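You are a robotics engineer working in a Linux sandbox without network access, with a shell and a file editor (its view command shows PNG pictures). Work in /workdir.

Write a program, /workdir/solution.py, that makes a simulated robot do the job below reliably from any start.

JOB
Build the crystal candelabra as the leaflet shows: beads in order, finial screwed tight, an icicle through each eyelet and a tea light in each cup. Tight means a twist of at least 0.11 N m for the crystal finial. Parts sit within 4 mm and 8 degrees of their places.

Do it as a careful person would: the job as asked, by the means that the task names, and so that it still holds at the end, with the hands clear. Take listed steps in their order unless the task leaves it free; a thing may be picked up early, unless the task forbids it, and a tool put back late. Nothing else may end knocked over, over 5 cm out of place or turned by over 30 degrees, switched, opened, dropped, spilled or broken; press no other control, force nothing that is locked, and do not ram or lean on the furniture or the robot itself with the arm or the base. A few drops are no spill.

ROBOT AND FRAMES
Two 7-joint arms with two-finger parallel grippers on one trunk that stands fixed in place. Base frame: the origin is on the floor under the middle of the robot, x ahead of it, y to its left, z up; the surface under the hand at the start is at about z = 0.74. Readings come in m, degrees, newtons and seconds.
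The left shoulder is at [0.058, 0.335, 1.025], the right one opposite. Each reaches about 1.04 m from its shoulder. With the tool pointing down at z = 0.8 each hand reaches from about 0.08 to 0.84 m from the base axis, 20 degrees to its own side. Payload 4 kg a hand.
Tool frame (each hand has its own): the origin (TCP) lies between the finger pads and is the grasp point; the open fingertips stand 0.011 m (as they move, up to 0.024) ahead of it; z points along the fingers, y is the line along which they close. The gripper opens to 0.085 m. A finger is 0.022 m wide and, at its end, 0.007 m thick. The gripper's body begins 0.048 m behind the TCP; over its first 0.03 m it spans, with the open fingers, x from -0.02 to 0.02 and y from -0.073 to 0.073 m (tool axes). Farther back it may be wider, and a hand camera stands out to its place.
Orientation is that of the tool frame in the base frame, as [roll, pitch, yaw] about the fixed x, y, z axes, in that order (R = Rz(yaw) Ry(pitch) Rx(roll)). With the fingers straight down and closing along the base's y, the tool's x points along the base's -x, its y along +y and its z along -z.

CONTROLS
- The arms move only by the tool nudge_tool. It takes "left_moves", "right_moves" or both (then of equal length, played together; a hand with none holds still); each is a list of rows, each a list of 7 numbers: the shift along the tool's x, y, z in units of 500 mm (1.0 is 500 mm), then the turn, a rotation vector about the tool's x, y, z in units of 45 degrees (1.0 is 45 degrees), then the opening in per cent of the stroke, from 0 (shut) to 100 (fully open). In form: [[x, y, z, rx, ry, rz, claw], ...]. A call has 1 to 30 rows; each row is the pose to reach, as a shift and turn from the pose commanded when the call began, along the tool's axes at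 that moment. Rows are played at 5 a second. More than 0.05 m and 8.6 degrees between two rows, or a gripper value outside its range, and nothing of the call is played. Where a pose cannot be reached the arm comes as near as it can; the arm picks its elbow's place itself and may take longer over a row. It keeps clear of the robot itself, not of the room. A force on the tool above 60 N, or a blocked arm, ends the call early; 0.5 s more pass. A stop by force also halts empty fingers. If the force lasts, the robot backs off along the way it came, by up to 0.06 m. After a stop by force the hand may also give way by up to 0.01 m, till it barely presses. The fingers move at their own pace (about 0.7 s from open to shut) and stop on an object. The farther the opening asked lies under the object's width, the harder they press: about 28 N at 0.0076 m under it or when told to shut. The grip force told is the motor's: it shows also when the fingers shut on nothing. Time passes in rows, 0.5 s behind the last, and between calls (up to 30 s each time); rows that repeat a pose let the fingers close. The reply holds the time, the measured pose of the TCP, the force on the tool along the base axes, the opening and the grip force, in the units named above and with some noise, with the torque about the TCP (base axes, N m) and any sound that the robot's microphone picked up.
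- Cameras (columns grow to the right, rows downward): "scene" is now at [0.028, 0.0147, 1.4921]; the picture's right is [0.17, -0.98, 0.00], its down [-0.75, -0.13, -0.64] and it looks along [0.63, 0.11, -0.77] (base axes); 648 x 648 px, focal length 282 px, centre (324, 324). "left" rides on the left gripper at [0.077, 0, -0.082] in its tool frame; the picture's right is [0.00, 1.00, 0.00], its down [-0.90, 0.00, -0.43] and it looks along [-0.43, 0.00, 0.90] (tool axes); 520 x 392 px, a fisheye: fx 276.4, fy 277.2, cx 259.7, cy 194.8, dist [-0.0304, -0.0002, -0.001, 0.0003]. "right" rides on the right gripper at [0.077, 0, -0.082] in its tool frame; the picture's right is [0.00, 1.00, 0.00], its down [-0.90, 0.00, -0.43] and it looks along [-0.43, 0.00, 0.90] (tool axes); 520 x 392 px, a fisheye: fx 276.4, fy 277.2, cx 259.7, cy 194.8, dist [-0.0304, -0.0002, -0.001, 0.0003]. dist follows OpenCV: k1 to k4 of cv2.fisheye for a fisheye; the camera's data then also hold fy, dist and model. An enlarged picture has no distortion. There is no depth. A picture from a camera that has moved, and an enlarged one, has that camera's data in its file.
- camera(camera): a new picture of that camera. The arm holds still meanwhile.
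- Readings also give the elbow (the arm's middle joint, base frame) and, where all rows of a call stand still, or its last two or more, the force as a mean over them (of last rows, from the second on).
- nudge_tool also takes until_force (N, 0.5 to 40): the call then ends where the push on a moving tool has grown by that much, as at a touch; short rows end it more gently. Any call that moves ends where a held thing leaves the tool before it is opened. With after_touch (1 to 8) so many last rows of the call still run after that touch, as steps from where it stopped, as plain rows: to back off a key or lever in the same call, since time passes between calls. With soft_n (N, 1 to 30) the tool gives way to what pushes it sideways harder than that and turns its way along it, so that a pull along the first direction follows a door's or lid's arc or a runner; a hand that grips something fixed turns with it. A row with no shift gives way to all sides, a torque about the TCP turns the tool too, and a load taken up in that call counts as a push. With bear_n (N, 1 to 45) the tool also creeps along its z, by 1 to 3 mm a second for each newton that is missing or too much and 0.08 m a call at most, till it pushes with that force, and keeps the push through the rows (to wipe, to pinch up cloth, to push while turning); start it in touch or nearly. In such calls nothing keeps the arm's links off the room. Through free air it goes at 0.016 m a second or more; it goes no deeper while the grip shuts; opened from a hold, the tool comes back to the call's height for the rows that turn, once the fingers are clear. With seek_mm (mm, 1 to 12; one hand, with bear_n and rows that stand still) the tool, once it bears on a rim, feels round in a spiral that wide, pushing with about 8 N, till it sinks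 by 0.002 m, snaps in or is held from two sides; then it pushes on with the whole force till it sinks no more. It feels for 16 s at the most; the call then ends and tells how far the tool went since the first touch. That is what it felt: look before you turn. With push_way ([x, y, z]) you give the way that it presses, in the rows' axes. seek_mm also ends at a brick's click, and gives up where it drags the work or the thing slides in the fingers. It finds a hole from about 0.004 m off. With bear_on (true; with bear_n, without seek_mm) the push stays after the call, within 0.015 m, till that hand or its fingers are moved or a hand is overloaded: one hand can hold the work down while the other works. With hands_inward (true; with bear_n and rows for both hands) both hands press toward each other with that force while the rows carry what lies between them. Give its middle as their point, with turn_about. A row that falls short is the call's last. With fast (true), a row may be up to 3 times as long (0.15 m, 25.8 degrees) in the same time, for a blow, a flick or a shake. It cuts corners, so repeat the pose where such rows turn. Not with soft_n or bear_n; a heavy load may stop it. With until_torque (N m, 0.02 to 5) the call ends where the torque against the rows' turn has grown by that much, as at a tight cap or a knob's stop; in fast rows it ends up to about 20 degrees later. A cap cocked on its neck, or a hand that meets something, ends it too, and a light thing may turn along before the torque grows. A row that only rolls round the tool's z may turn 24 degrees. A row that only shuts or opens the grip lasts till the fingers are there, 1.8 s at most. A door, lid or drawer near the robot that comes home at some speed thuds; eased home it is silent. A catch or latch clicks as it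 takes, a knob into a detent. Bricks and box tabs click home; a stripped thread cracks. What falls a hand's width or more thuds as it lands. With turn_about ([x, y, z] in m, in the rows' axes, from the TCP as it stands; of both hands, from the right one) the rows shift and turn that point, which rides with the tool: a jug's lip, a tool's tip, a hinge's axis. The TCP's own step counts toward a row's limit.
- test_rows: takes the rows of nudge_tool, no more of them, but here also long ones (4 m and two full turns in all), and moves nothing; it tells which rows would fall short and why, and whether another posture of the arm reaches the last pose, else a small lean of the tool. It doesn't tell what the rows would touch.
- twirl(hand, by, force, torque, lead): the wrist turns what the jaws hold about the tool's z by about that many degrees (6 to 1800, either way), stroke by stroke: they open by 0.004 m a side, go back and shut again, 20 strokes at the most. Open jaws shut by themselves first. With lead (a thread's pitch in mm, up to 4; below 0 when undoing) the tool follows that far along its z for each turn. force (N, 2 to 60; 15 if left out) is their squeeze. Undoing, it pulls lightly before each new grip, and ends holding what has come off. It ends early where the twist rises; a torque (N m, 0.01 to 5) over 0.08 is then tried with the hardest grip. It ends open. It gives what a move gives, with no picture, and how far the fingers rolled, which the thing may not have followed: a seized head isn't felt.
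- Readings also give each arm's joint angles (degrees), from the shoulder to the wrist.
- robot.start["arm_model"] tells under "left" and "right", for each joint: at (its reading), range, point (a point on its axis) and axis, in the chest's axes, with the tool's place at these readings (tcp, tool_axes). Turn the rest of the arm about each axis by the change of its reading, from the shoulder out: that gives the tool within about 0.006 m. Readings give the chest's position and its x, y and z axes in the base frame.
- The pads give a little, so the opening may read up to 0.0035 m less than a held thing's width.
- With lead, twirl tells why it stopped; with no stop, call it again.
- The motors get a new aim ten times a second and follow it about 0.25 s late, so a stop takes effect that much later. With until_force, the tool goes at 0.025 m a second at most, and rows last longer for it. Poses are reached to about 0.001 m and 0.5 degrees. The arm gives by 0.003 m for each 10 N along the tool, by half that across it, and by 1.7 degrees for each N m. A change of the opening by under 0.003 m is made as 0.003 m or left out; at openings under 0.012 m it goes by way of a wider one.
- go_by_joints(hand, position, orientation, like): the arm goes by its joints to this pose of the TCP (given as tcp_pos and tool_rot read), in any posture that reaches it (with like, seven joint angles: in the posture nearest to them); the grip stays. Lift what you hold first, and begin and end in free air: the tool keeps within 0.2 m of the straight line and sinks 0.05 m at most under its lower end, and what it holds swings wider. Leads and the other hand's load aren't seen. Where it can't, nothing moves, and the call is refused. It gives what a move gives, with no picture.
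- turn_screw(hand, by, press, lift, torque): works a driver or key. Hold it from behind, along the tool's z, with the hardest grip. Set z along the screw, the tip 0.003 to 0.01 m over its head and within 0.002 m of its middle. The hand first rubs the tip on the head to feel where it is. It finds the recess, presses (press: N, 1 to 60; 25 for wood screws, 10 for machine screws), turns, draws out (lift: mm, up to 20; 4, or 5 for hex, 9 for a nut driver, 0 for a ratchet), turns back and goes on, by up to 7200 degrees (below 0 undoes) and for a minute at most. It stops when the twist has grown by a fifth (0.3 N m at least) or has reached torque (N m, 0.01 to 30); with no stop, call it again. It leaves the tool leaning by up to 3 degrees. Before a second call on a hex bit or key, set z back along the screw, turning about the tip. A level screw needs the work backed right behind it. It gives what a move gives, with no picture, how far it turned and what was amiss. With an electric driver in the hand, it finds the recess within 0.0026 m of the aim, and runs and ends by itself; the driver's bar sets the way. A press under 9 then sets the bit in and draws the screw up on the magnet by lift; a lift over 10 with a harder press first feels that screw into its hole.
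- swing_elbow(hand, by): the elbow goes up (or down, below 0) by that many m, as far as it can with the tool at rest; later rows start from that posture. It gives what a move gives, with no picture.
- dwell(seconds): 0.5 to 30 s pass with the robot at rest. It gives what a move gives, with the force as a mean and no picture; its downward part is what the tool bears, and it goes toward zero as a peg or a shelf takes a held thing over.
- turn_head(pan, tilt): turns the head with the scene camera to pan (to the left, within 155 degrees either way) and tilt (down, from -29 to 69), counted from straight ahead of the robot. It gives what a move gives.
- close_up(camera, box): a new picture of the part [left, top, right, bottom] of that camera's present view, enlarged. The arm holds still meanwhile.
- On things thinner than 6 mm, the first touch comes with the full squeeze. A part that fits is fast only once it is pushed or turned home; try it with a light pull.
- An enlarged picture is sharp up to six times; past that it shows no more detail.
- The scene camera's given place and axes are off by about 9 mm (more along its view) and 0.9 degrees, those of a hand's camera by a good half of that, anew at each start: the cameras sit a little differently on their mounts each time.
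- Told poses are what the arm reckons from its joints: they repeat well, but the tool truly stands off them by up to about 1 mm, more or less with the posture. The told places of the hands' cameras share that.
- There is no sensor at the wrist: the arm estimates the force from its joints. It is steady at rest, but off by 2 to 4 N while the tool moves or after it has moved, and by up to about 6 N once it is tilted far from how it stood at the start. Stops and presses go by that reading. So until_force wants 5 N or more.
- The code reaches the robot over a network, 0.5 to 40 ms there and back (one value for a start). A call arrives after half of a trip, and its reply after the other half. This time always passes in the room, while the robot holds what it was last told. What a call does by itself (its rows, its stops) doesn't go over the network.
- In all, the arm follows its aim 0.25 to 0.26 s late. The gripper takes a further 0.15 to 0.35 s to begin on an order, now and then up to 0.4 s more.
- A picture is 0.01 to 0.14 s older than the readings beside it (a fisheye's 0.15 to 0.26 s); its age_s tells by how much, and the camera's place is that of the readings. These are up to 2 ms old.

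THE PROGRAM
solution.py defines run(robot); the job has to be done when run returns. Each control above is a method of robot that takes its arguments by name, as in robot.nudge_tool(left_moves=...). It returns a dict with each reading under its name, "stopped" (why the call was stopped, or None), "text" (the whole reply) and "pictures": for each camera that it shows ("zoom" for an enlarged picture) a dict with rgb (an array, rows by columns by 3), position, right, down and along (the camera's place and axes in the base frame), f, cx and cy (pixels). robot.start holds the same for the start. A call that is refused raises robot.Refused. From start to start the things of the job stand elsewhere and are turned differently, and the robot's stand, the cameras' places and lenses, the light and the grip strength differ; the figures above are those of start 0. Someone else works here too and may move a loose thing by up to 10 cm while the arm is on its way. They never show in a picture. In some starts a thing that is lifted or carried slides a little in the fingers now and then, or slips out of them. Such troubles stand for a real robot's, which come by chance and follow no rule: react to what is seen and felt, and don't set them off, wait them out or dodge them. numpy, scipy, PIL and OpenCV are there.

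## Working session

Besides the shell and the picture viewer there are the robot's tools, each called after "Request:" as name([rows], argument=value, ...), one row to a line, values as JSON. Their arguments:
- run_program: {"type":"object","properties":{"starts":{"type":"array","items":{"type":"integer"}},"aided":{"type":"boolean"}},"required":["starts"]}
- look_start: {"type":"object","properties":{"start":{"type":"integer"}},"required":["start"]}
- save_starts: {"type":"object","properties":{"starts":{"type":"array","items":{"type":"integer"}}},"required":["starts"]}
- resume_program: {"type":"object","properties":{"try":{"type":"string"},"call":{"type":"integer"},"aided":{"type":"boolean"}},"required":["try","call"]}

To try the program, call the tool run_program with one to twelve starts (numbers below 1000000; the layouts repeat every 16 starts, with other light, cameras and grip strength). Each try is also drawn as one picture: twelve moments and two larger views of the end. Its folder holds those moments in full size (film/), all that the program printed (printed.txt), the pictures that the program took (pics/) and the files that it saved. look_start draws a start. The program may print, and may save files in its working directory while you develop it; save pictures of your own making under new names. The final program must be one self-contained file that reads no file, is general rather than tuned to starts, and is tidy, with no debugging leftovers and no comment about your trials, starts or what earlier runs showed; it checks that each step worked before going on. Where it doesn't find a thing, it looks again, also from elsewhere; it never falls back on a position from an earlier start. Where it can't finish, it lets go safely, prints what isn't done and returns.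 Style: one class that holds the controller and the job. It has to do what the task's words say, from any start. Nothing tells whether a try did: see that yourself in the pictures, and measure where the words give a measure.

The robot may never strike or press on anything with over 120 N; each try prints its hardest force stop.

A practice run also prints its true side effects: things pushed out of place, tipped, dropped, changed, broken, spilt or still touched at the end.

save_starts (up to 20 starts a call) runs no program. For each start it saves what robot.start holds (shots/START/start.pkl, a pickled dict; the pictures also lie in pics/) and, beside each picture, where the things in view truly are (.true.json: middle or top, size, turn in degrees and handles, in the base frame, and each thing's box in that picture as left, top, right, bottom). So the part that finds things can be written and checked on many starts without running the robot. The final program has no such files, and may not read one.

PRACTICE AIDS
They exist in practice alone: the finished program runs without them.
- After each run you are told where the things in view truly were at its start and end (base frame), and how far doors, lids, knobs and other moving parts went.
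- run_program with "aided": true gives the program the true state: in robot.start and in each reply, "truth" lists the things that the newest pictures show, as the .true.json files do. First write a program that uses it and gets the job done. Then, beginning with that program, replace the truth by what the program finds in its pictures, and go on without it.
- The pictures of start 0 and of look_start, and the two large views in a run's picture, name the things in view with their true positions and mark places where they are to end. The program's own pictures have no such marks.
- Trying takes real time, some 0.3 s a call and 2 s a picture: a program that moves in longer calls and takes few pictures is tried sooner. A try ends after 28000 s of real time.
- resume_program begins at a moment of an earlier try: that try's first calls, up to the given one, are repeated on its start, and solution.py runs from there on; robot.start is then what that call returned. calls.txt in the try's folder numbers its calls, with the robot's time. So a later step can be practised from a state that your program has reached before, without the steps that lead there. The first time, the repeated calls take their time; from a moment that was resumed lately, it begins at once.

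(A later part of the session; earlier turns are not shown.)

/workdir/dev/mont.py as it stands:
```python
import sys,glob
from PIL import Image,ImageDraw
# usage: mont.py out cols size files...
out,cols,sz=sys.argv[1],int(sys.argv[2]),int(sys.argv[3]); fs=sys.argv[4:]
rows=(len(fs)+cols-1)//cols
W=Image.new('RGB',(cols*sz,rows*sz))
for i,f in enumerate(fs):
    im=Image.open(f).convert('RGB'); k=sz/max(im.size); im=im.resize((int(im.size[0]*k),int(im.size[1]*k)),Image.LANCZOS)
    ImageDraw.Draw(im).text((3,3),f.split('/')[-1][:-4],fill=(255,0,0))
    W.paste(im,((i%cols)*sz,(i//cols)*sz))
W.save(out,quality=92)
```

View /workdir/m.jpg

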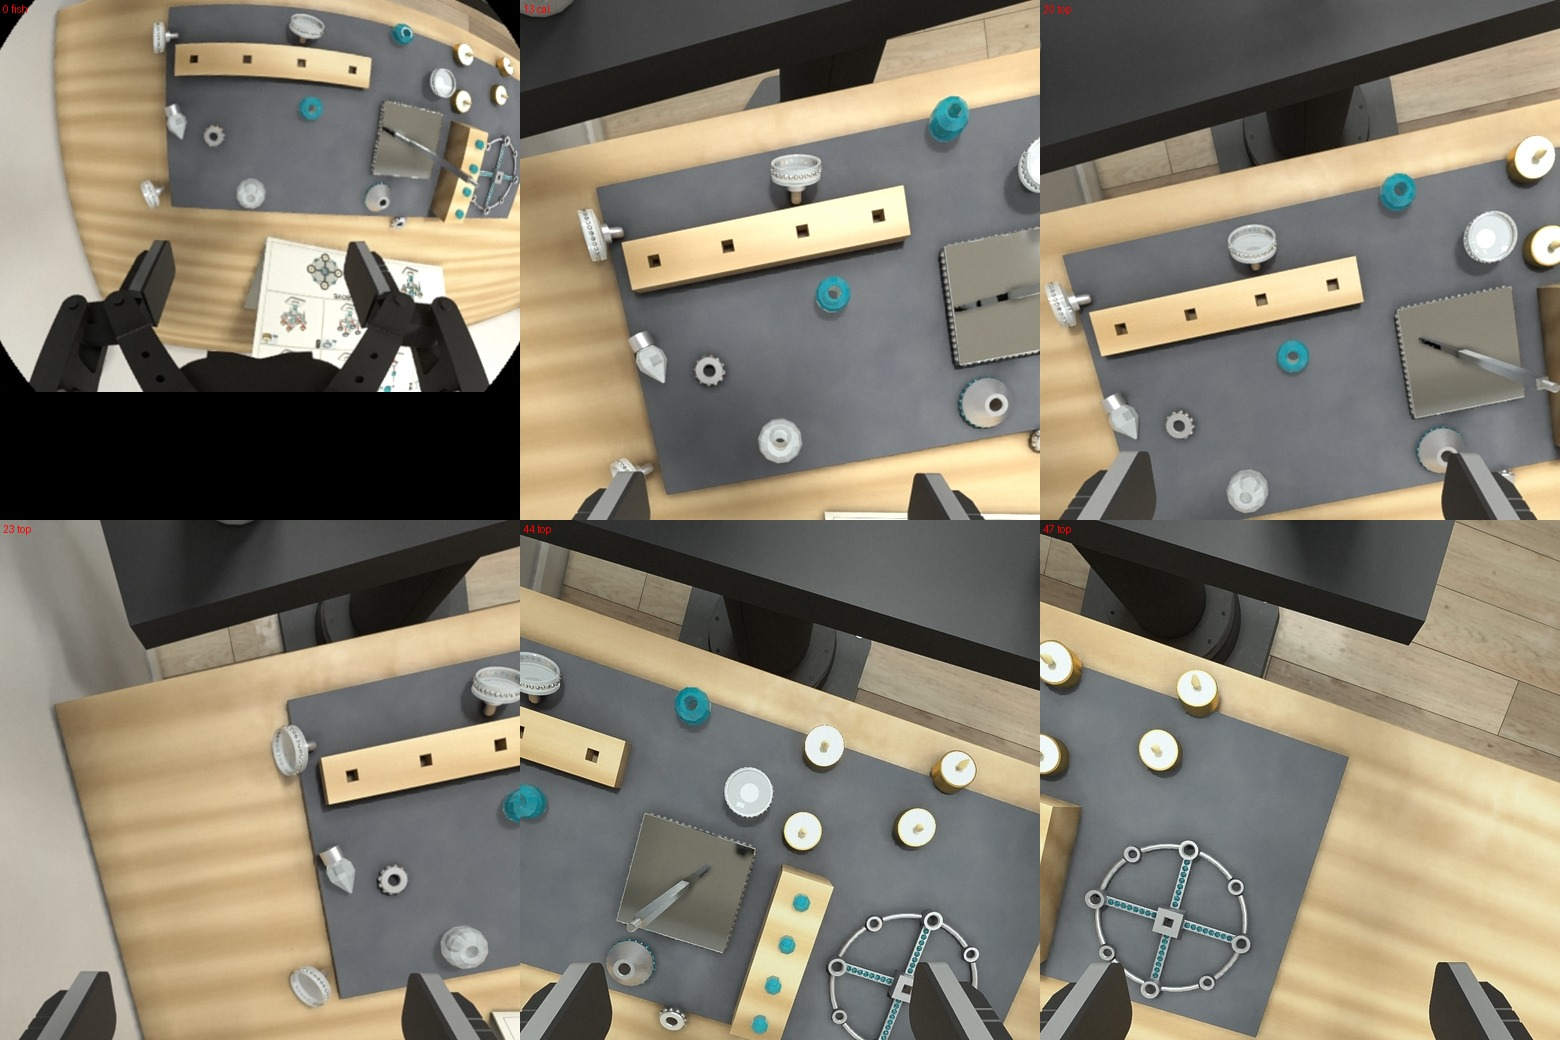

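```bash
mkdir -p /workdir/src; cd /workdir; cat > src/a_geometry.py <<'E'
"""Builds the crystal candelabra of the leaflet with two arms and their cameras.

Things are found by fitting their shapes to the edges in pictures.  Each is gripped
in a way that leaves room both where it lies and where it goes, is measured again in
the hand, is lowered under a force limit and is looked at once more in its place.
Poses are 4 x 4 matrices in the base frame; shapes are written in millimetres.
"""
from functools import lru_cache
from itertools import combinations, product
from types import SimpleNamespace

import cv2
import numpy as np
from scipy.optimize import least_squares
from scipy.spatial.transform import Rotation

MM = 0.001
UP = np.array([0.0, 0.0, 1.0])


# ---------------------------------------------------------------------- geometry

def unit(v):
    v = np.asarray(v, float)
    return v / np.maximum(np.linalg.norm(v, axis=-1, keepdims=True), 1e-12)


def turn(vector):
    return cv2.Rodrigues(np.asarray(vector, float))[0]


def turn_vector(R):
    return Rotation.from_matrix(R).as_rotvec()


def about_y(degrees):
    return turn([0, np.radians(degrees), 0])


def about_z(degrees):
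    return turn([0, 0, np.radians(degrees)])


def angle(a, b):
    return np.degrees(np.arccos(np.clip(unit(a) @ unit(b), -1, 1)))


def swing(a, b):
    """The shortest rotation that takes direction a to direction b."""
    axis = np.cross(a, b)
    if np.linalg.norm(axis) < 1e-9:
        axis = np.cross(a, [0.6, 0.8, 0.0])
    return turn(unit(axis) * np.radians(angle(a, b)))


def pose(position=(0, 0, 0), R=np.eye(3)):
    T = np.eye(4)
    T[:3, :3], T[:3, 3] = R, position
    return T


def inverse(T):
    return pose(-T[:3, :3].T @ T[:3, 3], T[:3, :3].T)


def apply(T, points):
    return np.asarray(points) @ T[:3, :3].T + T[:3, 3]


def shifted(T, by):
    return pose(T[:3, 3] + by, T[:3, :3])


def turned(T, R, centre):
    return pose(centre + R @ (T[:3, 3] - centre), R @ T[:3, :3])


def heading(T):
    return np.degrees(np.arctan2(T[1, 0], T[0, 0]))


def wrap(degrees, period=360):
    return (degrees + period / 2) % period - period / 2


def cross_box(origins, directions, low, high):
    """Where rays enter and leave a box."""
    directions = np.where(np.abs(directions) < 1e-9, 1e-9, directions)
    a, b = (low - origins) / directions, (high - origins) / directions
    return np.minimum(a, b).max(-1), np.maximum(a, b).min(-1)

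E
cat > src/b_shapes.py <<'E'

# ------------------------------------------------------------------------ shapes
# A piece has edge samples (point, tangent, normals of the two faces, sharpness) and
# a solid that hides what is behind it.  Soft edges show only as an outline.

def lathe(profile, at=(0, 0), step=1.5):
    """A body of revolution; its profile (radius, height, sharp) runs up the outside."""
    profile = np.array(profile, float)
    rz = profile[:, :2]
    sides = np.roll(rz, -1, 0) - rz
    normals = unit(sides[:, ::-1] * [1, -1])

    def spun(pair, phi):
        return np.c_[pair[0] * np.cos(phi), pair[0] * np.sin(phi), np.full(len(phi), pair[1])]

    edges = []
    for i, (radius, _, sharp) in enumerate(profile):
        if radius > 0.8:
            phi = np.linspace(0, 2 * np.pi, max(8, int(2 * np.pi * radius / step)), endpoint=False)
            edges.append(np.c_[spun(rz[i], phi), spun((1, 0), phi + np.pi / 2), spun(normals[i - 1], phi),
                               spun(normals[i], phi), np.full(len(phi), sharp)])
        if normals[i, 0] > 0.05 and radius < 40:
            phi, half = np.linspace(0, 2 * np.pi, 40, endpoint=False), np.pi / 40
            count = max(1, round(np.linalg.norm(sides[i]) / step))
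            for share in (np.arange(count) + 0.5) / count:
                edges.append(np.c_[spun(rz[i] + share * sides[i], phi), spun(unit(sides[i]), phi),
                                   spun(normals[i], phi - half), spun(normals[i], phi + half), 0 * phi])
    edges = np.vstack(edges)
    edges[:, :3] = (edges[:, :3] + [*at, 0]) * MM
    radius, low, high = rz[:, 0].max(), rz[:, 1].min(), rz[:, 1].max()
    section = np.zeros((int((high - low) * 4) + 3, int(radius * 6) + 3), np.uint8)
    cv2.fillPoly(section, [np.round((rz - [0, low]) * 4 + [0, 1]).astype(np.int32)], 1)
    solid = SimpleNamespace(origin=np.array([*at, low]) * MM, section=cv2.erode(section, np.ones((3, 3))) > 0,
                            low=np.array([-radius, -radius, 0]) * MM,
                            high=np.array([radius, radius, high - low]) * MM)
    return edges, solid


def block(x, y, z, sharp=1, step=1.5, hollow=False):
    """A box between the given limits, or with hollow the mouth of a square hole."""
    limits = np.array([x, y, z], float)
    edges = []
    for along in range(3):
        a, b = (along + 1) % 3, (along + 2) % 3
        count = max(2, round(np.ptp(limits[along]) / step))
        for i, j in product((0, 1), repeat=2):
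            if hollow and (along == 2 or (i if a == 2 else j) == 0):
                continue
            rows = np.zeros((count, 13))
            rows[:, along] = limits[along, 0] + np.ptp(limits[along]) * (np.arange(count) + 0.5) / count
            rows[:, [a, b, 3 + along, 6 + a, 9 + b, 12]] = limits[a, i], limits[b, j], 1, 2 * i - 1, 2 * j - 1, sharp
            edges.append(rows)
    edges = np.vstack(edges)
    edges[:, :3] *= MM
    low, high = limits[:, 0] + 0.3, limits[:, 1] - 0.3
    return edges, None if hollow else SimpleNamespace(origin=np.zeros(3), section=None, low=low * MM, high=high * MM)


def square(half, z, **options):
    return block((-half, half), (-half, half), z, **options)


def around(radius, first):
    return [radius * about_z(first + 90 * i)[:2, 0] for i in range(4)]


def bored_ball(bore, rings, height):
    lower = [(bore, 0, 1)] + [(r, z, 0) for r, z in rings]
    return lathe(lower + [(r, height - z, sharp) for r, z, sharp in lower[::-1]])


SOCKETS, EYELETS = around(76, 0), around(76, 45)
PLATE_TOP, ROD_TOP = 14 * MM, 183 * MM
PROFILES = {
    "foot": [(6, 0, 1), (24, 0, 1), (24, 6, 0), (10, 26, 1), (6, 26, 1)],
    "spacer": [(5.7, 0, 1), (12.4, 0, 1), (13.4, 1, 0), (13.4, 9, 0), (12.4, 10, 1), (5.7, 10, 1)],
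    "bead": [(6.2, 0, 1), (9.4, 0, 0), (14, 4.7, 0), (16.4, 10.6, 0), (16.4, 17.4, 0), (14, 23.3, 0),
             (9.4, 28, 0), (6.2, 28, 1)],
    "ball": [(6.2, 0, 1), (11, 0, 0), (17.2, 5.5, 0), (21, 13.5, 0), (21, 24.5, 0), (17.2, 32.5, 0),
             (11, 38, 0), (6.2, 38, 1)],
    "finial": [(0, 6, 0), (3, 6, 0), (3, 0, 1), (10, 0, 1), (10, 14, 1), (7, 14, 0), (12.3, 22, 0),
               (12.7, 28, 0), (0.5, 50, 0), (0, 50, 0)],
    "icicle": [(0, 0, 0), (0.6, 0, 0), (1.7, 10, 0), (3.2, 48, 0), (6, 48, 0), (7.2, 49, 0), (7.2, 59, 0),
               (4, 63, 0), (0, 63, 0)],
    "cup": [(0, 0, 0), (3.7, 0, 0), (5, 2, 0), (5, 13, 0), (9, 13, 1), (9, 20, 1), (19, 20, 0), (22.4, 22.5, 0),
            (22.4, 35, 1), (20.3, 35, 1), (20.3, 24, 0), (0, 24, 0)],
    "light": [(0, 0, 0), (18.2, 0, 1), (19, 0.8, 0), (19, 18, 1), (17.6, 18, 1), (2, 18, 0), (2, 21, 0),
              (4, 26, 0), (2.5, 33, 0), (0.4, 39, 0), (0, 39, 0)],
    "socket": [(6, 0, 0), (10, 0, 1), (10, 14, 1), (6, 14, 1)],
    "eyelet": [(4.5, 0, 0), (7.5, 0, 1), (7.5, 8, 1), (4.5, 8, 1)],
    "hoop": [(74, 2, 0), (76, 1, 0), (78, 2, 0), (78.8, 4, 0), (78, 6, 0), (76, 7, 0), (74, 6, 0), (73.2, 4, 0)],
    "stud": [(0, 171, 0), (2.3, 171, 0), (2.3, 182, 0), (1.6, 183, 1), (0, 183, 0)],
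}


def pieces_of(kind):
    if kind == "base":
        return [square(56, (0, PLATE_TOP / MM), step=3), square(3.2, (PLATE_TOP / MM, 169), step=3),
                lathe(PROFILES["stud"], step=0.7)]
    if kind == "crown":
        return ([square(11, (0, 18)), square(3.7, (17, 18), hollow=True), lathe(PROFILES["hoop"], step=3),
                 block((-67, 67), (-4, 4), (1, 7), step=3), block((-4, 4), (-67, 67), (1, 7), step=3)]
                + [lathe(PROFILES["socket"], at) for at in SOCKETS]
                + [lathe(PROFILES["eyelet"], at) for at in EYELETS])
    return [lathe(PROFILES[kind])]


@lru_cache(None)
def shape(kind):
    pieces = pieces_of(kind)
    edges = np.vstack([edges for edges, _ in pieces])
    points = edges[:, :3]
    centre = (points.min(0) + points.max(0)) / 2
    cloud = points[np.unique(np.round(points / (4 * MM)), axis=0, return_index=True)[1]]
    return SimpleNamespace(edges=edges, solids=[solid for _, solid in pieces if solid], cloud=cloud, centre=centre,
                           radius=np.linalg.norm(points - centre, axis=1).max(), height=points[:, 2].max())


def thing(kind, T):
    return SimpleNamespace(kind=kind, T=T)


def middle(item):
    return apply(item.T, shape(item.kind).centre)


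def fingertip(width):
    """How far the fingertips stand ahead of the TCP at this opening."""
    return 24.3 * MM - 57 * MM + np.sqrt((57 * MM) ** 2 - (width / 2 - 5.5 * MM) ** 2)


@lru_cache(None)
def hand_boxes(width):
    """The hand as boxes (low and high corner) in the tool frame; the first two are the pads."""
    w, tip = width / 2 / MM, fingertip(width) / MM
    finger = [((-11, w, tip - 38), (11, w + 7, tip)),
              ((-8, w, tip - 42), (8, w + 14, tip - 6)),
              ((-16, w, tip - 56), (16, w + 32, tip - 39)),
              ((-20, min(w, 20), -94), (20, max(w + 32, 58), tip - 50)),
              ((-20, 0, -94), (20, 74, tip - 78))]
    boxes = []
    for (x0, y0, z0), (x1, y1, z1) in finger:
        boxes += [((x0, y0, z0), (x1, y1, z1)), ((x0, -y1, z0), (x1, -y0, z1))]
    boxes += [((-20, -44, -102), (20, 44, -48)), ((-38, -38, -330), (38, 38, -100)),
              ((-58, -19, -123), (-30, 19, -83)), ((63, -15, -117), (100, 15, -80)),
              ((30, -8, -130), (70, 8, -102)), ((30, -54, -172), (82, 54, -138))]
    return np.array(boxes, float) * MM

E
cat > src/c_vision.py <<'E'

# ------------------------------------------------------------------------ vision
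# A view is an undistorted picture with its camera's pose and the hands that were in it.

def project(view, points):
    local = (points - view.T[:3, 3]) @ view.T[:3, :3]
    return view.centre + view.f * local[..., :2] / np.maximum(local[..., 2:], 1e-6)


def sample(view, points, blur=0):
    """The colours at which points are seen; blur is a step in a pyramid of blurs."""
    if blur not in view.blurred:
        view.blurred[blur] = cv2.GaussianBlur(view.rgb.astype(np.float32), (0, 0), 0.8 * 1.5 ** blur)
    pixels = project(view, points).astype(np.float32)
    return cv2.remap(view.blurred[blur], pixels, None, cv2.INTER_LINEAR, borderMode=cv2.BORDER_REPLICATE)


def in_picture(view, points, margin=3):
    pixels = project(view, points)
    return ((pixels > margin) & (pixels < np.array(view.rgb.shape[1::-1]) - margin)).all(-1)


def behind_things(points, eye, things):
    hidden = np.zeros(len(points), bool)
    length = np.linalg.norm(eye - points, axis=1)
    rays = (eye - points) / length[:, None]
    for item in things:
        form = shape(item.kind)
        if not (np.linalg.norm(np.cross(middle(item) - points, rays), axis=1) < form.radius).any():
            continue
        starts, ways = apply(inverse(item.T), points), rays @ item.T[:3, :3]
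        for solid in form.solids:
            enter, leave = cross_box(starts - solid.origin, ways, solid.low, solid.high)
            enter = np.maximum(enter, 0.5 * MM)
            hit = np.flatnonzero((leave > enter) & (enter < length) & ~hidden)
            if solid.section is not None and len(hit):
                steps = np.linspace(0, 1, int((leave - enter)[hit].max() / (1.2 * MM)) + 2)
                reach = enter[hit, None] + (leave - enter)[hit, None] * steps
                p = (starts[hit, None] - solid.origin + ways[hit, None] * reach[..., None]) * (4 / MM)
                rows, columns = (p[..., 2] + 1.5).astype(int), (np.hypot(p[..., 0], p[..., 1]) + 0.5).astype(int)
                hit = hit[solid.section[rows, columns].any(1)]
            hidden[hit] = True
    return hidden


def behind_hands(points, eye, hands, margin=1.2 * MM):
    hidden = np.zeros(len(points), bool)
    for T, width in hands:
        starts, end = apply(inverse(T), points), apply(inverse(T), eye)
        for low, high in hand_boxes(width):
            if np.linalg.norm(end - np.clip(end, low, high)) > 12 * MM:
                enter, leave = cross_box(starts, end - starts, low - margin, high + margin)
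                hidden |= (leave > np.maximum(enter, 0)) & (enter < 1)
    return hidden


def outline(item, eye):
    """Points on the edges that a thing shows to an eye, and the direction across each."""
    edges = shape(item.kind).edges
    toward = apply(inverse(item.T), eye) - edges[:, :3]
    first, second = (edges[:, 6:9] * toward).sum(1) > 0, (edges[:, 9:12] * toward).sum(1) > 0
    edges = edges[(first != second) | (first & (edges[:, 12] > 0))]
    points = apply(item.T, edges[:, :3])
    across = np.cross(edges[:, 3:6] @ item.T[:3, :3].T, unit(eye - points))
    keep = (np.linalg.norm(across, axis=1) > 0.35) & ~behind_things(points, eye, [item])
    return points[keep], unit(across[keep])


def seen_outline(item, view, others=(), near=None):
    eye = view.T[:3, 3]
    points, across = outline(item, eye)
    keep = in_picture(view, points)
    if near is not None:
        keep &= np.linalg.norm(points - near[0], axis=1) < near[1]
    points, across = points[keep], across[keep]
    keep = ~behind_hands(points, eye, view.hands) & ~behind_things(points, eye, others)
    return points[keep], across[keep]


def find_edges(view, points, across, slack):
    """How far across each point the picture's edge lies, and how clear it is (0 to 1)."""
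    rays = points - view.T[:3, 3]
    pixel = np.linalg.norm(rays, axis=1).mean() / view.f
    step = max(slack / 4, 0.7 * pixel)
    count = int(np.ceil(2.2 * slack / step)) + 2
    offsets = np.arange(-count, count + 1) * step
    blur = int(np.clip(np.log(0.7 * step / pixel / 0.8) / np.log(1.5), 0, 6))
    along = np.cross(across, unit(rays)) * max(0.5 * MM, 1.5 * step)
    line = points[:, None] + across[:, None] * offsets[:, None]
    strips = np.stack([np.sqrt(sample(view, line + k * along[:, None], blur) + 8) for k in (-1, 0, 1)])
    mean = strips.mean(0)
    slope = np.linalg.norm(mean[:, 2:] - mean[:, :-2], axis=2)
    strength = np.maximum(slope - 0.25 * np.linalg.norm(strips[2] - strips[0], axis=2)[:, 1:-1], 0)
    left, centre, right = slope[:, :-2], slope[:, 1:-1], slope[:, 2:]
    clear = strength[:, 1:-1] ** 2 / (strength[:, 1:-1] ** 2 + 0.45 ** 2) * ((centre >= left) & (centre > right))
    place = offsets[2:-2] + step * np.clip((right - left) / (2 * (2 * centre - left - right) + 1e-6), -0.5, 0.5)
    best = np.argmax(clear * np.exp(-0.5 * (place / slack) ** 2), axis=1)
    rows = np.arange(len(points))
    return place[rows, best], clear[rows, best]


def fit(item, views, others=(), slack=2 * MM, finest=0.4 * MM, give=(10 * MM, 20), upright=False, near=None):
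    """Moves a thing onto the edges in the views.  give is how far it may be off (m, degrees).

    Returns the thing with its score: the share of its edges that were found.
    """
    result = thing(item.kind, item.T.copy())
    stiffness = np.r_[np.ones(3) / give[0], np.ones(3) / np.radians(give[1])] ** 2
    if upright:
        stiffness[3:5] = 1e12
    moved = np.zeros(6)
    rounds = max(1, int(np.ceil(np.log(slack / finest) / np.log(1.35))))
    for width in [slack, *np.geomspace(slack, finest, rounds + 1), finest]:
        centre, rows, misses, weights = middle(result), [], [], []
        for view in views:
            points, across = seen_outline(result, view, others, near)
            if len(points) > 5:
                miss, clear = find_edges(view, points, across, width)
                rows.append(np.c_[across, np.cross(points - centre, across)])
                misses.append(miss)
                weights.append(clear)
        if not rows:
            result.score, result.support = 0.0, 0.0
            return result
        rows, misses, weights = np.vstack(rows), np.concatenate(misses), np.concatenate(weights)
        change = np.zeros(6)
        for _ in range(4):
            agree = weights * np.exp(-0.5 * ((misses - rows @ change) / width) ** 2)
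            weighted = rows.T * agree / (2 * width) ** 2
            change = np.linalg.solve(weighted @ rows + np.diag(stiffness), weighted @ misses - stiffness * moved)
        moved += change
        result.T = shifted(turned(result.T, turn(change[3:]), centre), change[:3])
    result.score, result.support = agree.mean(), agree.sum()
    return result


def fisheye_rays(picture, pixels):
    flat = (pixels + 0.5 - [picture["cx"], picture["cy"]]) / [picture["f"], picture["fy"]]
    bent = theta = np.linalg.norm(flat, axis=1)
    for _ in range(6):
        theta = bent / np.polyval([*picture["dist"][::-1], 1], theta ** 2)
    return np.c_[unit(flat) * np.sin(theta)[:, None], np.cos(theta)]


def fisheye_pixels(picture, local):
    theta = np.arctan2(np.linalg.norm(local[..., :2], axis=-1), local[..., 2])
    bent = theta * np.polyval([*picture["dist"][::-1], 1], theta ** 2)
    return unit(local[..., :2]) * bent[..., None] * [picture["f"], picture["fy"]] + [picture["cx"], picture["cy"]]


def told_pose(picture):
    axes = np.c_[picture["right"], picture["down"], picture["along"]]
    return pose(picture["position"], Rotation.from_matrix(axes).as_matrix())


def mounting_error(pictures):
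    """The pose of a hand camera in its told frame that makes rays to the same spots meet."""
    sift, matcher = cv2.SIFT_create(1500, contrastThreshold=0.02), cv2.BFMatcher()
    told = np.array([told_pose(picture) for picture in pictures])
    rays, marks, pairs = [], [], []
    for picture in pictures:
        grey = cv2.resize(cv2.cvtColor(picture["rgb"], cv2.COLOR_RGB2GRAY), None, fx=2, fy=2,
                          interpolation=cv2.INTER_CUBIC)
        spots, described = sift.detectAndCompute(grey, None)
        small = [i for i, spot in enumerate(spots) if spot.size < 24]
        rays.append(fisheye_rays(picture, np.array([spots[i].pt for i in small]) / 2 - 0.375))
        marks.append(described[small])
    for i, j in combinations(range(len(pictures)), 2):
        if np.linalg.norm(told[i, :3, 3] - told[j, :3, 3]) > 0.03:
            pairs += [(i, j, *rays[i][a.queryIdx], *rays[j][a.trainIdx])
                      for a, b in matcher.knnMatch(marks[i], marks[j], k=2) if a.distance < 0.75 * b.distance]

    def meeting(error, pairs):
        cameras = told @ pose(error[:3], turn(error[3:]))
        one, two = cameras[pairs[:, 0].astype(int)], cameras[pairs[:, 1].astype(int)]
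        a = np.einsum("nij,nj->ni", one[:, :3, :3], pairs[:, 2:5])
        b = np.einsum("nij,nj->ni", two[:, :3, :3], pairs[:, 5:8])
        between, normal = two[:, :3, 3] - one[:, :3, 3], np.cross(a, b)
        ta, tb = np.cross(between, a), np.cross(between, b)
        miss = (between * normal).sum(1) / np.sqrt((ta ** 2).sum(1) + (tb ** 2).sum(1))
        depth = np.minimum((ta * normal).sum(1), (tb * normal).sum(1)) / ((normal ** 2).sum(1) + 1e-12)
        return miss, depth

    pairs, error = np.array(pairs), np.zeros(6)
    miss, depth = meeting(error, pairs)
    pairs = pairs[(np.abs(miss) < 0.06) & (depth > 0.18) & (depth < 2)]
    for spread in (0.01, 0.003, 0.001):
        error = least_squares(lambda e: meeting(e, pairs)[0] / spread, error, loss="cauchy", x_scale=0.01).x
    return pose(error[:3], turn(error[3:])), int((np.abs(meeting(error, pairs)[0]) < 0.002).sum())


def top_view(view, frame, xs, ys, blur=0):
    """The picture laid onto the x-y plane of a frame, and where it holds anything."""
    grid = apply(frame, np.stack([*np.meshgrid(xs, ys), np.zeros((len(ys), len(xs)))], axis=-1))
    coarse = grid[2::4, 2::4]
    free = ~behind_hands(coarse.reshape(-1, 3), view.T[:3, 3], view.hands, 3 * MM).reshape(coarse.shape[:2])
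    free = cv2.resize(free.astype(np.uint8), grid.shape[1::-1], interpolation=cv2.INTER_NEAREST) > 0
    return sample(view, grid, blur), in_picture(view, grid) & free


def warmth(rgb):
    """Near 0 for grey and white, about 0.25 for wood, below 0 for teal."""
    return (rgb[..., 0] - rgb[..., 2]) / (rgb[..., 0] + rgb[..., 2] + 10)

E
cat > src/d_arm.py <<'E'

# -------------------------------------------------------------------------- arms

SIDE = {"left": 1, "right": -1}
DOWN = np.diag([-1.0, 1.0, -1.0])
CAMERA = pose((0.077, 0, -0.082), about_y(-25.5) @ about_z(90))
STROKE = 0.085
UPPER_ARM, FOREARM, WRIST = 0.4208, 0.3143, 0.3095


def tool_turn(azimuth, lean=0.0):
    """Fingers down with the camera facing this azimuth, then leaned that way."""
    return about_z(azimuth) @ about_y(-lean) @ DOWN


def tilt_and_yaw(R):
    tilt = swing(-UP, R[:, 2])
    return turn_vector(tilt), heading(tilt.T @ R @ DOWN)


def shoulder(hand):
    return np.array([0.06, 0.333 * SIDE[hand], 1.025])


def posture(hand, tools, swivel=10):
    """Stretch, joints 5 to 7 (degrees) and elbow of an arm for tool poses, its elbow up."""
    side, z, y = SIDE[hand], tools[..., :3, 2], tools[..., :3, 1]
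    line = tools[..., :3, 3] - WRIST * z - shoulder(hand)
    stretch, way = np.linalg.norm(line, axis=-1, keepdims=True), unit(line)
    length = np.clip(stretch, 0.12, UPPER_ARM + FOREARM - MM)
    along = (UPPER_ARM ** 2 - FOREARM ** 2 + length ** 2) / (2 * length)
    left = unit(np.cross(UP, way))
    out = np.cos(np.radians(swivel)) * np.cross(way, left) + side * np.sin(np.radians(swivel)) * left
    upper = along * way + np.sqrt(UPPER_ARM ** 2 - along ** 2) * out
    fore = unit(length * way - upper)
    hinge4, hinge6 = unit(np.cross(upper, fore)), unit(np.cross(fore, z))

    def between(a, b, axis):
        return np.degrees(np.arctan2((np.cross(a, b) * axis).sum(-1), (a * b).sum(-1)))

    return SimpleNamespace(stretch=stretch[..., 0], joint5=between(hinge4, hinge6, fore),
                           joint6=between(fore, z, hinge6), joint7=side * between(-hinge6, y, z),
                           elbow=shoulder(hand) + upper)


def ease(hand, tools):
    """How far the arm is from its limits, in degrees or the like; below 0 it is beyond them."""
    arm = posture(hand, tools)
    return np.min([(0.722 - arm.stretch) * 500, (arm.stretch - 0.27) * 500, 150 - np.abs(arm.joint5),
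                   111 - arm.joint6, arm.joint6 - 15], axis=0)


def glide(start, goal, step=0.04, wind=None):
    """Poses along a straight line; wind is the turn about the vertical, else the shortest."""
    (tilt0, yaw0), (tilt1, yaw1) = tilt_and_yaw(start[:3, :3]), tilt_and_yaw(goal[:3, :3])
    wind = wrap(yaw1 - yaw0) if wind is None else wind
    shift = goal[:3, 3] - start[:3, 3]
    sweep = np.hypot(wind, np.degrees(np.linalg.norm(tilt1 - tilt0)))
    count = max(1, int(np.ceil(max(np.linalg.norm(shift) / step, sweep / 7))))
    return [pose(start[:3, 3] + s * shift, turn(tilt0 + s * (tilt1 - tilt0)) @ tool_turn(yaw0 + s * wind))
            for s in np.arange(1, count + 1) / count]


def box_gaps(points, boxes):
    """For each box, the distance to the nearest of the points; below 0 if one is inside."""
    over = np.maximum(boxes[:, None, 0] - points, points - boxes[:, None, 1])
    outside = np.sqrt((np.maximum(over, 0) ** 2).sum(-1).min(1))
    return np.where(outside > 0, outside, over.max(-1).min(1))


def box_corners(boxes):
    return np.concatenate([boxes[:, choice, range(3)] for choice in product((0, 1), repeat=3)])


class Trouble(Exception):
    """A step did not go as meant; the job looks again and tries anew."""

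E
python3 - <<'E'
import pickle,numpy as np
src=''.join(open(f'/workdir/src/{n}.py').read() for n in ('a_geometry','b_shapes','c_vision','d_arm'))
exec(src)
for s in (0,11):
  L=pickle.load(open(f'/workdir/runs/006_start{s}/log.pkl','rb'))
  for e in L[1::5]:
    T=pose(*e['pose']); a=posture(e['hand'],T)
    M=inverse(T)@told_pose(e['pic'])
    print(e['hand'],e['q'][4:],np.round([a.stretch,a.joint5,a.joint6,a.joint7],2),np.round(M[:3,3]*1000,1),np.round(np.degrees(turn_vector(CAMERA[:3,:3].T@M[:3,:3])),2))
E
```

```text
right [13.2, 78.5, 149.4] [  0.54  -7.99  77.67 153.65] [ 77.6   0.1 -82.7] [ 0.04 -0.04  0.03]
right [13.3, 107.1, 142.7] [  0.66   0.42 106.07 152.09] [ 77.6   0.5 -82.6] [ 0.04 -0.06 -0.04]
right [20.6, 91.7, 52.3] [  0.61 -20.38  91.88  51.96] [ 77.6   0.3 -82.7] [ 0.02 -0.03 -0.04]
right [-4.6, 79.5, -91.9] [   0.57   -8.39   79.91 -104.15] [ 77.6   0.4 -82.3] [0.03 0.04 0.04]
right [0.9, 117.5, 142.2] [  0.72   0.27 117.67 142.04] [ 77.4   0.6 -82.4] [ 0.1  -0.04 -0.01]
left [25.5, 94.3, 150.6] [  0.57   7.    89.41 167.89] [ 76.1   1.3 -81.1] [ 0.01 -0.05 -0.  ]
left [25.6, 109.4, 133.8] [  0.66  -0.43 105.55 152.2 ] [ 75.7   1.6 -81.4] [0.08 0.05 0.01]
left [9.4, 81.2, -20.0] [  0.58   8.05  81.14 -19.33] [ 75.8   1.6 -81.2] [ 0.01  0.01 -0.02]
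left [1.7, 79.6, -97.6] [   0.57    8.38   80.07 -104.1 ] [ 75.7   1.7 -81.4] [-0.02 -0.1   0.01]
left [6.8, 117.6, 151.5] [  0.72   2.08 117.58 152.31] [ 76.2   1.5 -81.3] [0.08 0.01 0.01]
right [-28.7, 85.2, -168.1] [  0.54  -7.82  77.55 153.59] [ 76.5   0.6 -80.7] [ 0.   -0.03 -0.08]
right [-42.4, 117.6, -175.3] [  0.65   0.35 105.18 152.28] [ 76.3   0.3 -80.3] [0.02 0.03 0.01]
right [-45.8, 117.5, -175.4] [  0.65  -0.16 102.38 148.4 ] [ 76.6   0.6 -80.8] [-0.02  0.04 -0.06]
right [-23.5, 84.3, -74.5] [   0.57   -8.25   80.15 -104.21] [ 76.3   0.8 -80.6] [ 0.02 -0.05 -0.04]
right [0.1, 117.9, 142.4] [  0.72   0.25 118.11 142.07] [ 76.5   0.7 -80.5] [ 0.01 -0.02 -0.05]
left [25.5, 94.1, 150.9] [  0.57   7.13  89.1  168.09] [ 76.1   1.3 -81.2] [-0.01  0.02 -0.03]
left [25.7, 109.4, 133.6] [  0.66  -0.41 105.51 152.09] [ 76.    1.5 -81.4] [-0.03  0.02 -0.02]
left [9.1, 81.2, -19.9] [  0.58   7.93  81.08 -19.34] [ 75.7   1.3 -81.7] [ 0.04  0.02 -0.09]
left [1.8, 79.3, -98.1] [   0.57    8.6    79.93 -104.76] [ 75.7   1.5 -81.1] [ 0.02  0.07 -0.01]
left [-3.1, 117.1, 153.2] [  0.72   1.68 117.36 151.46] [ 76.1   1.2 -80.9] [-0.02 -0.01 -0.05]
```

```bash
cd /workdir; cat > src/e_control.py <<'E'


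# --------------------------------------------------------------------------- job

TABLE_TOP, MAT_TOP = 0.740, 0.748
MAT = np.array([0.16, 0.38])
# Survey stations: the camera's place on the mat (away from the robot, toward the hand's
# own side), the way it faces (degrees toward that side) and the tool's lean.
STATIONS = [(-0.10, 0.20, 50, 12), (-0.03, -0.04, 90, 0), (-0.03, 0.13, 90, 0), (-0.03, 0.28, 90, 5),
            (0.11, 0.28, 180, -8), (0.11, 0.08, 200, -12), (-0.03, 0.22, 270, 10)]


class Candelabra:
    """The controller of the two arms and the job that it does with them."""

    def __init__(self, robot):
        self.robot = robot
        self.state = dict(robot.start)
        self.lens = dict(robot.start["pictures"])
        self.opening = {hand: STROKE for hand in SIDE}
        self.mount = {hand: np.eye(4) for hand in SIDE}
        self.calibrated = set()
        self.held = {hand: None for hand in SIDE}
        self.things = []
        self.mat = None
        self.table_end = None

    # ---- controls

    def call(self, name, **arguments):
        reply = getattr(self.robot, name)(**arguments)
        self.state.update(reply)
        return reply

    def tool(self, hand):
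        R = Rotation.from_euler("xyz", self.state[hand + "_tool_rot"], degrees=True).as_matrix()
        return pose(self.state[hand + "_tcp_pos"], R)

    def width(self, hand):
        return round(float(np.clip(self.state[hand + "_grip_width"], 0, STROKE)), 3)

    def play(self, hand, poses, **options):
        """Runs the hand through poses; tells why it stopped early, if it did."""
        while poses:
            origin, rows = inverse(self.tool(hand)), []
            for T in poses[:24]:
                step = origin @ T
                rows.append([*(step[:3, 3] / 0.5).tolist(), *(np.degrees(turn_vector(step[:3, :3])) / 45).tolist(),
                             100 * self.opening[hand] / STROKE])
            stopped = self.call("nudge_tool", **{hand + "_moves": rows}, **options)["stopped"]
            if stopped:
                return stopped
            poses = poses[24:]
            if poses and not self.is_at(hand, origin=inverse(origin) @ step, within=(8 * MM, 1.4)):
                return "fell short"
        return None

    def is_at(self, hand, origin, within):
        off = inverse(origin) @ self.tool(hand)
        return np.linalg.norm(off[:3, 3]) < within[0] and np.degrees(np.linalg.norm(turn_vector(off[:3, :3]))) < within[1]

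    def set_opening(self, hand, width):
        self.opening[hand] = float(np.clip(width, 0, STROKE))
        self.play(hand, [self.tool(hand)] * 3)

    # ---- room to move

    def floor(self, points):
        """The height of the mat or the table under points."""
        on_mat = (np.abs(apply(inverse(self.mat), points)[..., :2]) < MAT + 2 * MM).all(-1)
        return np.where(on_mat, MAT_TOP, TABLE_TOP)

    def obstacles(self, without=()):
        clouds = [apply(item.T, shape(item.kind).cloud) for item in self.things
                  if not any(item is other for other in without)]
        return np.vstack([np.zeros((1, 3)), *clouds])

    def body(self, hand):
        """The hand with what it holds, as boxes in the tool frame."""
        boxes, held = hand_boxes(self.width(hand)), self.held[hand]
        if held is None:
            return boxes
        cloud = apply(held.grip, shape(held.kind).cloud)
        return np.concatenate([boxes, [[cloud.min(0), cloud.max(0)]]])

    def room(self, T, boxes, cloud):
        """The least gap between boxes on the tool and the things, the table or the wall."""
        gap = 0.1
        if self.mat is not None:
            corners = apply(T, box_corners(boxes))
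            gap = min(gap, (corners[:, 2] - self.floor(corners)).min(),
                      (apply(inverse(self.mat), corners)[:, 1] - self.table_end).min() - 0.015)
        local = apply(inverse(T), cloud)
        local = local[((local > boxes[:, 0].min(0) - 0.04) & (local < boxes[:, 1].max(0) + 0.04)).all(1)]
        return min(gap, box_gaps(local, boxes).min()) if len(local) else gap

    def wrist_follows(self, hand, path):
        """Whether the last joint stays in its range along a path from where the hand is."""
        joint = np.unwrap(posture(hand, np.array([self.tool(hand), *path])).joint7, period=360)
        joint += 360 * round((self.state[hand + "_joint angles"][6] - joint[0]) / 360)
        return abs(joint[-1]) < 168 and np.abs(joint).max() < max(172, abs(joint[0]) + 12)

    def raised(self, hand, T, height):
        """A pose above T, drawn toward the shoulder as far as the arm needs."""
        above = shifted(T, UP * max(0.0, height - T[2, 3]))
        inward = unit((shoulder(hand) - T[:3, 3]) * [1, 1, 0])
        options = np.array([shifted(above, inward * d) for d in np.arange(0, 0.2, 0.01)])
        return options[np.argmax(np.minimum(ease(hand, options), min(1.0, ease(hand, T))))]

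    def route(self, hand, goal, margin=0.02):
        """The lowest clear path to a pose that the arm can follow."""
        start, boxes, cloud = self.tool(hand), self.body(hand), self.obstacles()
        ends = [(T[:3, 3], self.room(T, boxes, cloud)) for T in (start, goal)]
        limit = min(0.0, ease(hand, start), ease(hand, goal)) - 3
        shortest = wrap(tilt_and_yaw(goal[:3, :3])[1] - tilt_and_yaw(start[:3, :3])[1])
        best = (-1.0, None)
        for height, level in product([0, *np.arange(0.84, 1.13, 0.04)], (False, True)):
            if 0 < height < min(start[2, 3], goal[2, 3]):
                continue
            tops = [pose(T[:3, 3], tool_turn(tilt_and_yaw(T[:3, :3])[1])) if level else T for T in (start, goal)]
            first, last = (self.raised(hand, T, height) for T in tops)
            for wind in (shortest, shortest - 360 * np.sign(shortest)):
                legs = [(start, first, None), (first, last, wind), (last, goal, None)]
                legs = [leg for leg in legs if leg[2] is not None or not np.allclose(leg[0], leg[1])]
                fine = [T for a, b, w in legs for T in glide(a, b, 0.012, w)]
                if ease(hand, np.array(fine)).min() < limit or not self.wrist_follows(hand, fine):
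                    continue
                spare = min(self.room(T, boxes, cloud)
                            - min(margin, *(gap - MM + 0.1 * np.linalg.norm(T[:3, 3] - p) for p, gap in ends))
                            for T in fine)
                if spare > best[0]:
                    best = (spare, [T for a, b, w in legs for T in [*glide(a, b, 0.035, w), b]])
                if spare >= 0:
                    return best[1]
        if best[0] < -margin / 2:
            raise Trouble(f"no clear way for the {hand} hand")
        return best[1]

    def travel(self, hand, goal):
        if self.is_at(hand, goal, (0.5 * MM, 0.3)):
            return
        stopped = self.play(hand, self.route(hand, goal))
        if stopped or not self.is_at(hand, goal, (6 * MM, 3)):
            raise Trouble(f"the {hand} hand did not arrive ({stopped})")

    def park(self, hand):
        self.travel(hand, pose((0.30, 0.30 * SIDE[hand], 1.10), tool_turn(110 * SIDE[hand])))

    # ---- cameras

    def view_of(self, camera, picture):
        return SimpleNamespace(rgb=picture["rgb"], f=picture["f"], centre=np.array([picture["cx"], picture["cy"]]) - 0.5,
                               T=told_pose(picture) @ self.mount.get(camera, np.eye(4)), blurred={}, camera=camera,
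                               hands=[(self.tool(hand), self.width(hand)) for hand in SIDE])

    def zoom(self, camera, box):
        reply = self.call("close_up", camera=camera, box=[int(round(side)) for side in box])
        return self.view_of(camera, reply["pictures"]["zoom"])

    def eye(self, hand, T=None):
        return (self.tool(hand) if T is None else T) @ CAMERA @ self.mount[hand]

    def look(self, hand, point, radius):
        """An enlarged picture of the space within radius of a point."""
        local = apply(inverse(self.eye(hand)), point)
        centre = fisheye_pixels(self.lens[hand], local)
        half = np.clip(self.lens[hand]["f"] * radius / np.linalg.norm(local), 44, 180)
        centre = np.clip(centre, half, np.array(self.lens[hand]["rgb"].shape[1::-1]) - half)
        return self.zoom(hand, [*(centre - half), *(centre + half)])

    def rest(self):
        self.call("dwell", seconds=0.5)

    def find_mat(self):
        """Places the mat and the table's right end from the head camera."""
        xs, ys = np.arange(0.15, 1.1, 0.004), np.arange(-1.0, 1.0, 0.004)
        for pan, tilt in [(None, None), (0, 55), (20, 55), (-20, 55), (0, 40)]:
            if pan is not None:
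                self.call("turn_head", pan=pan, tilt=tilt)
            view = self.view_of("scene", self.call("camera", camera="scene")["pictures"]["scene"])
            rgb, valid = top_view(view, pose(UP * MAT_TOP), xs, ys)
            warm, light = warmth(rgb), rgb.mean(-1)
            wood = valid & (warm > np.percentile(warm[valid], 80) - 0.09)
            dark = valid & ~wood & (light < 0.75 * np.median(light[wood])) & (warm < np.median(warm[wood]) - 0.17)
            dark = cv2.morphologyEx(dark.astype(np.uint8), cv2.MORPH_OPEN, np.ones((5, 5)))
            for contour in cv2.findContours(dark, cv2.RETR_EXTERNAL, cv2.CHAIN_APPROX_SIMPLE)[0]:
                centre, size, yaw = cv2.minAreaRect(contour)
                if np.abs(np.sort(size) * 0.002 - MAT).max() < 0.025:
                    self.mat = pose([xs[0] + 0.004 * centre[0], ys[0] + 0.004 * centre[1], MAT_TOP],
                                    about_z(wrap(yaw, 90)))
                    right = -np.arange(MAT[1] + 0.01, MAT[1] + 0.5, 0.004)
                    rgb, valid = top_view(view, self.mat, np.arange(-0.1, 0.15, 0.004), right)
                    table = np.median(warmth(rgb), axis=1) > np.median(warm[wood]) - 0.1
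                    self.table_end = right[np.argmin(table & valid.all(1))]
                    return
        raise Trouble("the mat was not found")

    def station(self, hand, away, aside, azimuth, lean):
        """A tool pose that holds the camera high over a place of the mat, or as near as is easy."""
        side = SIDE[hand]
        for change, inward in product((0, 15, -15, 30, -30), np.arange(0, 0.25, 0.02)):
            R = tool_turn(heading(self.mat) + side * azimuth + change, lean)
            T = pose(apply(self.mat, [away - inward, side * aside, 0.39]) - R @ CAMERA[:3, 3], R)
            if (ease(hand, T) > 2 and abs(posture(hand, T).joint7) < 145
                    and self.room(T, self.body(hand), self.obstacles()) > 0.03):
                return T
        return None

    def scan(self, hand):
        """Pictures of the table from the hand's stations, a list for each; the first scan calibrates."""
        stations, wide = [], []
        for place in STATIONS:
            T = self.station(hand, *place)
            if T is None:
                continue
            self.travel(hand, T)
            self.rest()
            if hand not in self.calibrated:
                wide.append(self.call("camera", camera=hand)["pictures"][hand])
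            tiles = []
            for column, row in product((140, 260, 380), (65, 185)):
                eye = self.eye(hand)
                ray = eye[:3, :3] @ fisheye_rays(self.lens[hand], np.array([[column, row]]))[0]
                spot = apply(inverse(self.mat), eye[:3, 3] + ray * (MAT_TOP - eye[2, 3]) / ray[2])
                if -0.24 < spot[0] < 0.42 and -0.68 < spot[1] < 0.68:
                    tiles.append(self.zoom(hand, [column - 65, row - 65, column + 65, row + 65]))
            stations.append(tiles)
        if wide:
            self.mount[hand], agreeing = mounting_error(wide)
            if agreeing < 150:
                raise Trouble(f"the {hand} camera could not be calibrated")
            self.calibrated.add(hand)
            for view in (view for tiles in stations for view in tiles):
                view.T = view.T @ self.mount[hand]
        self.park(hand)
        return stations
E
cat > dev/build.sh <<'E'
#!/bin/bash
cd /workdir; cat src/*.py > dev/core.py
E
chmod +x dev/build.sh; dev/build.sh
cat > dev/devbot.py <<'E'
import pickle,time,numpy as np,cv2,traceback
from core import *
def slim(v):
    d=dict(vars(v)); d['blurred']={}; d['rgb']=cv2.imencode('.png',v.rgb)[1]; return d
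def fat(d):
    d=dict(d); d['rgb']=cv2.imdecode(d['rgb'],cv2.IMREAD_COLOR); d['blurred']={}; return SimpleNamespace(**d)
E
cat > solution.py <<'E'
import sys,os,time
sys.path.insert(0,'/workdir/dev')
from devbot import *
def run(robot):
    t=time.time(); c=Candelabra(robot)
    for h in SIDE: c.park(h)
    c.find_mat()
    st={h:c.scan(h) for h in SIDE}
    pickle.dump(dict(st={h:[[slim(v) for v in s] for s in st[h]] for h in st},mat=c.mat,end=c.table_end,mount=c.mount),open('scan.pkl','wb'))
    print(np.round(c.mat[:3,3],3),round(heading(c.mat),1),round(c.table_end,3),[[len(s) for s in st[h]] for h in st],round(time.time()-t))
E
```

```text
(no output)
```

Request:
run_program(starts=[0,11])

```text
start 0: the program ran to its end; ended at 74 s after 130 calls; force stops 0; side effects: none; picture: runs/007_start0/film.png
truly, at the start (base frame, m): candelabra base middle [0.586, 0.063, 0.84], turned -88.0 degrees; silver stem foot middle [0.73, 0.079, 0.76], turned 65.0 degrees; teal crystal bead middle [0.432, -0.057, 0.762], turned -127.0 degrees; rhinestone spacer middle [0.649, -0.032, 0.753], turned 116.0 degrees; clear crystal ball middle [0.729, -0.246, 0.767], turned 61.0 degrees; rhinestone spacer middle [0.411, 0.073, 0.753], turned 153.0 degrees; candelabra crown middle [0.614, 0.319, 0.757], turned -88.0 degrees; teal crystal bead middle [0.665, -0.304, 0.762], turned -38.0 degrees; crystal peg cup middle [0.406, -0.186, 0.757], turned 114.0 degrees; gold tea light middle [0.383, 0.277, 0.764], turned -176.0 degrees; teal icicle middle [0.555, 0.175, 0.787], turned -88.0 degrees; crystal peg cup middle [0.575, -0.214, 0.765], turned 150.0 degrees; gold tea light middle [0.471, 0.258, 0.767], turned 94.0 degrees; teal icicle middle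 [0.597, 0.176, 0.787], turned -88.0 degrees; crystal peg cup middle [0.569, -0.111, 0.765], turned 148.0 degrees; gold tea light middle [0.433, 0.503, 0.759], turned 141.0 degrees
truly, at the end (base frame, m): candelabra base middle [0.586, 0.063, 0.84], turned -88.0 degrees; silver stem foot middle [0.73, 0.079, 0.76], turned 65.0 degrees; teal crystal bead middle [0.432, -0.057, 0.762], turned -127.0 degrees; rhinestone spacer middle [0.649, -0.032, 0.753], turned 116.0 degrees; clear crystal ball middle [0.729, -0.246, 0.767], turned 61.0 degrees; rhinestone spacer middle [0.411, 0.073, 0.753], turned 153.0 degrees; candelabra crown middle [0.614, 0.319, 0.757], turned -88.0 degrees; teal crystal bead middle [0.665, -0.304, 0.762], turned -38.0 degrees; crystal peg cup middle [0.406, -0.186, 0.757], turned 114.0 degrees; gold tea light middle [0.383, 0.277, 0.764], turned -176.0 degrees; teal icicle middle [0.555, 0.175, 0.787], turned -88.0 degrees; crystal peg cup middle [0.575, -0.214, 0.765], turned 150.0 degrees; gold tea light middle [0.471, 0.258, 0.767], turned 94.0 degrees; teal icicle middle [0.597, 0.176, 0.787], turned -88.0 degrees; crystal peg cup middle [0.569, -0.111, 0.765], turned 148.0 degrees; gold tea light middle [0.433, 0.503, 0.759], turned 141.0 degrees
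[0.568 0.063 0.748] 1.6 -0.55 [[6, 6, 6, 6, 6, 6, 5], [6, 6, 6, 6, 6, 6, 5]] 73

start 11: the program crashed; ended at 80 s after 130 calls; force stops 0; side effects: none; picture: runs/007_start11/film.png
truly, at the start (base frame, m): candelabra base middle [0.465, 0.04, 0.84], turned -93.0 degrees; silver stem foot middle [0.564, 0.001, 0.761], turned 89.0 degrees; teal crystal bead middle [0.424, -0.129, 0.762], turned 170.0 degrees; rhinestone spacer middle [0.617, 0.058, 0.749], turned -17.0 degrees; clear crystal ball middle [0.552, -0.212, 0.767], turned -156.0 degrees; rhinestone spacer middle [0.468, -0.266, 0.753], turned -80.0 degrees; candelabra crown middle [0.512, 0.293, 0.757], turned -93.0 degrees; teal crystal bead middle [0.295, 0.009, 0.762], turned -18.0 degrees; crystal peg cup middle [0.316, -0.331, 0.759], turned 14.0 degrees; gold tea light middle [0.298, 0.139, 0.767], turned 1.0 degrees; teal icicle middle [0.443, 0.154, 0.787], turned -93.0 degrees; crystal peg cup middle [0.359, 0.081, 0.765], turned 167.0 degrees; gold tea light middle [0.348, 0.248, 0.767], turned -11.0 degrees; teal icicle middle [0.485, 0.152, 0.787], turned -93.0 degrees; crystal peg cup middle [0.316, -0.14, 0.762], turned -83.0 degrees; gold tea light middle [0.283, 0.271, 0.764], turned -169.0 degrees
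truly, at the end (base frame, m): candelabra base middle [0.465, 0.04, 0.84], turned -93.0 degrees; silver stem foot middle [0.564, 0.001, 0.761], turned 89.0 degrees; teal crystal bead middle [0.424, -0.129, 0.762], turned 170.0 degrees; rhinestone spacer middle [0.617, 0.058, 0.749], turned -17.0 degrees; clear crystal ball middle [0.552, -0.212, 0.767], turned -156.0 degrees; rhinestone spacer middle [0.468, -0.266, 0.753], turned -80.0 degrees; candelabra crown middle [0.512, 0.293, 0.757], turned -93.0 degrees; teal crystal bead middle [0.295, 0.009, 0.762], turned -18.0 degrees; crystal peg cup middle [0.316, -0.331, 0.759], turned 14.0 degrees; gold tea light middle [0.298, 0.139, 0.767], turned 1.0 degrees; teal icicle middle [0.443, 0.154, 0.787], turned -93.0 degrees; crystal peg cup middle [0.359, 0.081, 0.765], turned 167.0 degrees; gold tea light middle [0.348, 0.248, 0.767], turned -11.0 degrees; teal icicle middle [0.485, 0.152, 0.787], turned -93.0 degrees; crystal peg cup middle [0.316, -0.14, 0.762], turned -83.0 degrees; gold tea light middle [0.283, 0.271, 0.764], turned -169.0 degrees
Traceback (most recent call last):
  File "solution.py", line 8, in run
    st={h:c.scan(h) for h in SIDE}
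          ~~~~~~^^^
  File "/workdir/dev/core.py", line 755, in scan
    self.park(hand)
    ~~~~~~~~~^^^^^^
  File "/workdir/dev/core.py", line 667, in park
    self.travel(hand, pose((0.30, 0.30 * SIDE[hand], 1.10), tool_turn(110 * SIDE[hand])))
    ~~~~~~~~~~~^^^^^^^^^^^^^^^^^^^^^^^^^^^^^^^^^^^^^^^^^^^^^^^^^^^^^^^^^^^^^^^^^^^^^^^^^^
  File "/workdir/dev/core.py", line 664, in travel
    raise Trouble(f"the {hand} hand did not arrive ({stopped})")
core.Trouble: the right hand did not arrive (stopped in row 23 (right hand): the arm was blocked (upper arm on something outside); the commanded pose is now the measured one)
```

```bash
cd /workdir; wc -l src/*.py dev/core.py; ls runs; tail -5 runs/007_start11/calls.txt; ls runs/007_start11/film; python3 dev/mont.py m.jpg 3 450 runs/007_start11/film/{09,10,11}*.png
```

```text
   91 src/a_geometry.py
  148 src/b_shapes.py
  204 src/c_vision.py
   77 src/d_arm.py
  236 src/e_control.py
  756 dev/core.py
 1512 total
002_start0
003_start0
004_start0
005_start0
006_start0
006_start11
007_start0
007_start11
126 71.7 s close_up
127 71.8 s close_up
128 71.8 s close_up
129 71.8 s close_up
130 79.7 s nudge_tool
00_0s.png
01_9s.png
02_12s.png
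03_25s.png
04_30s.png
05_37s.png
06_46s.png
07_52s.png
08_58s.png
09_71s.png
10_80s.png
11_80s.png
```

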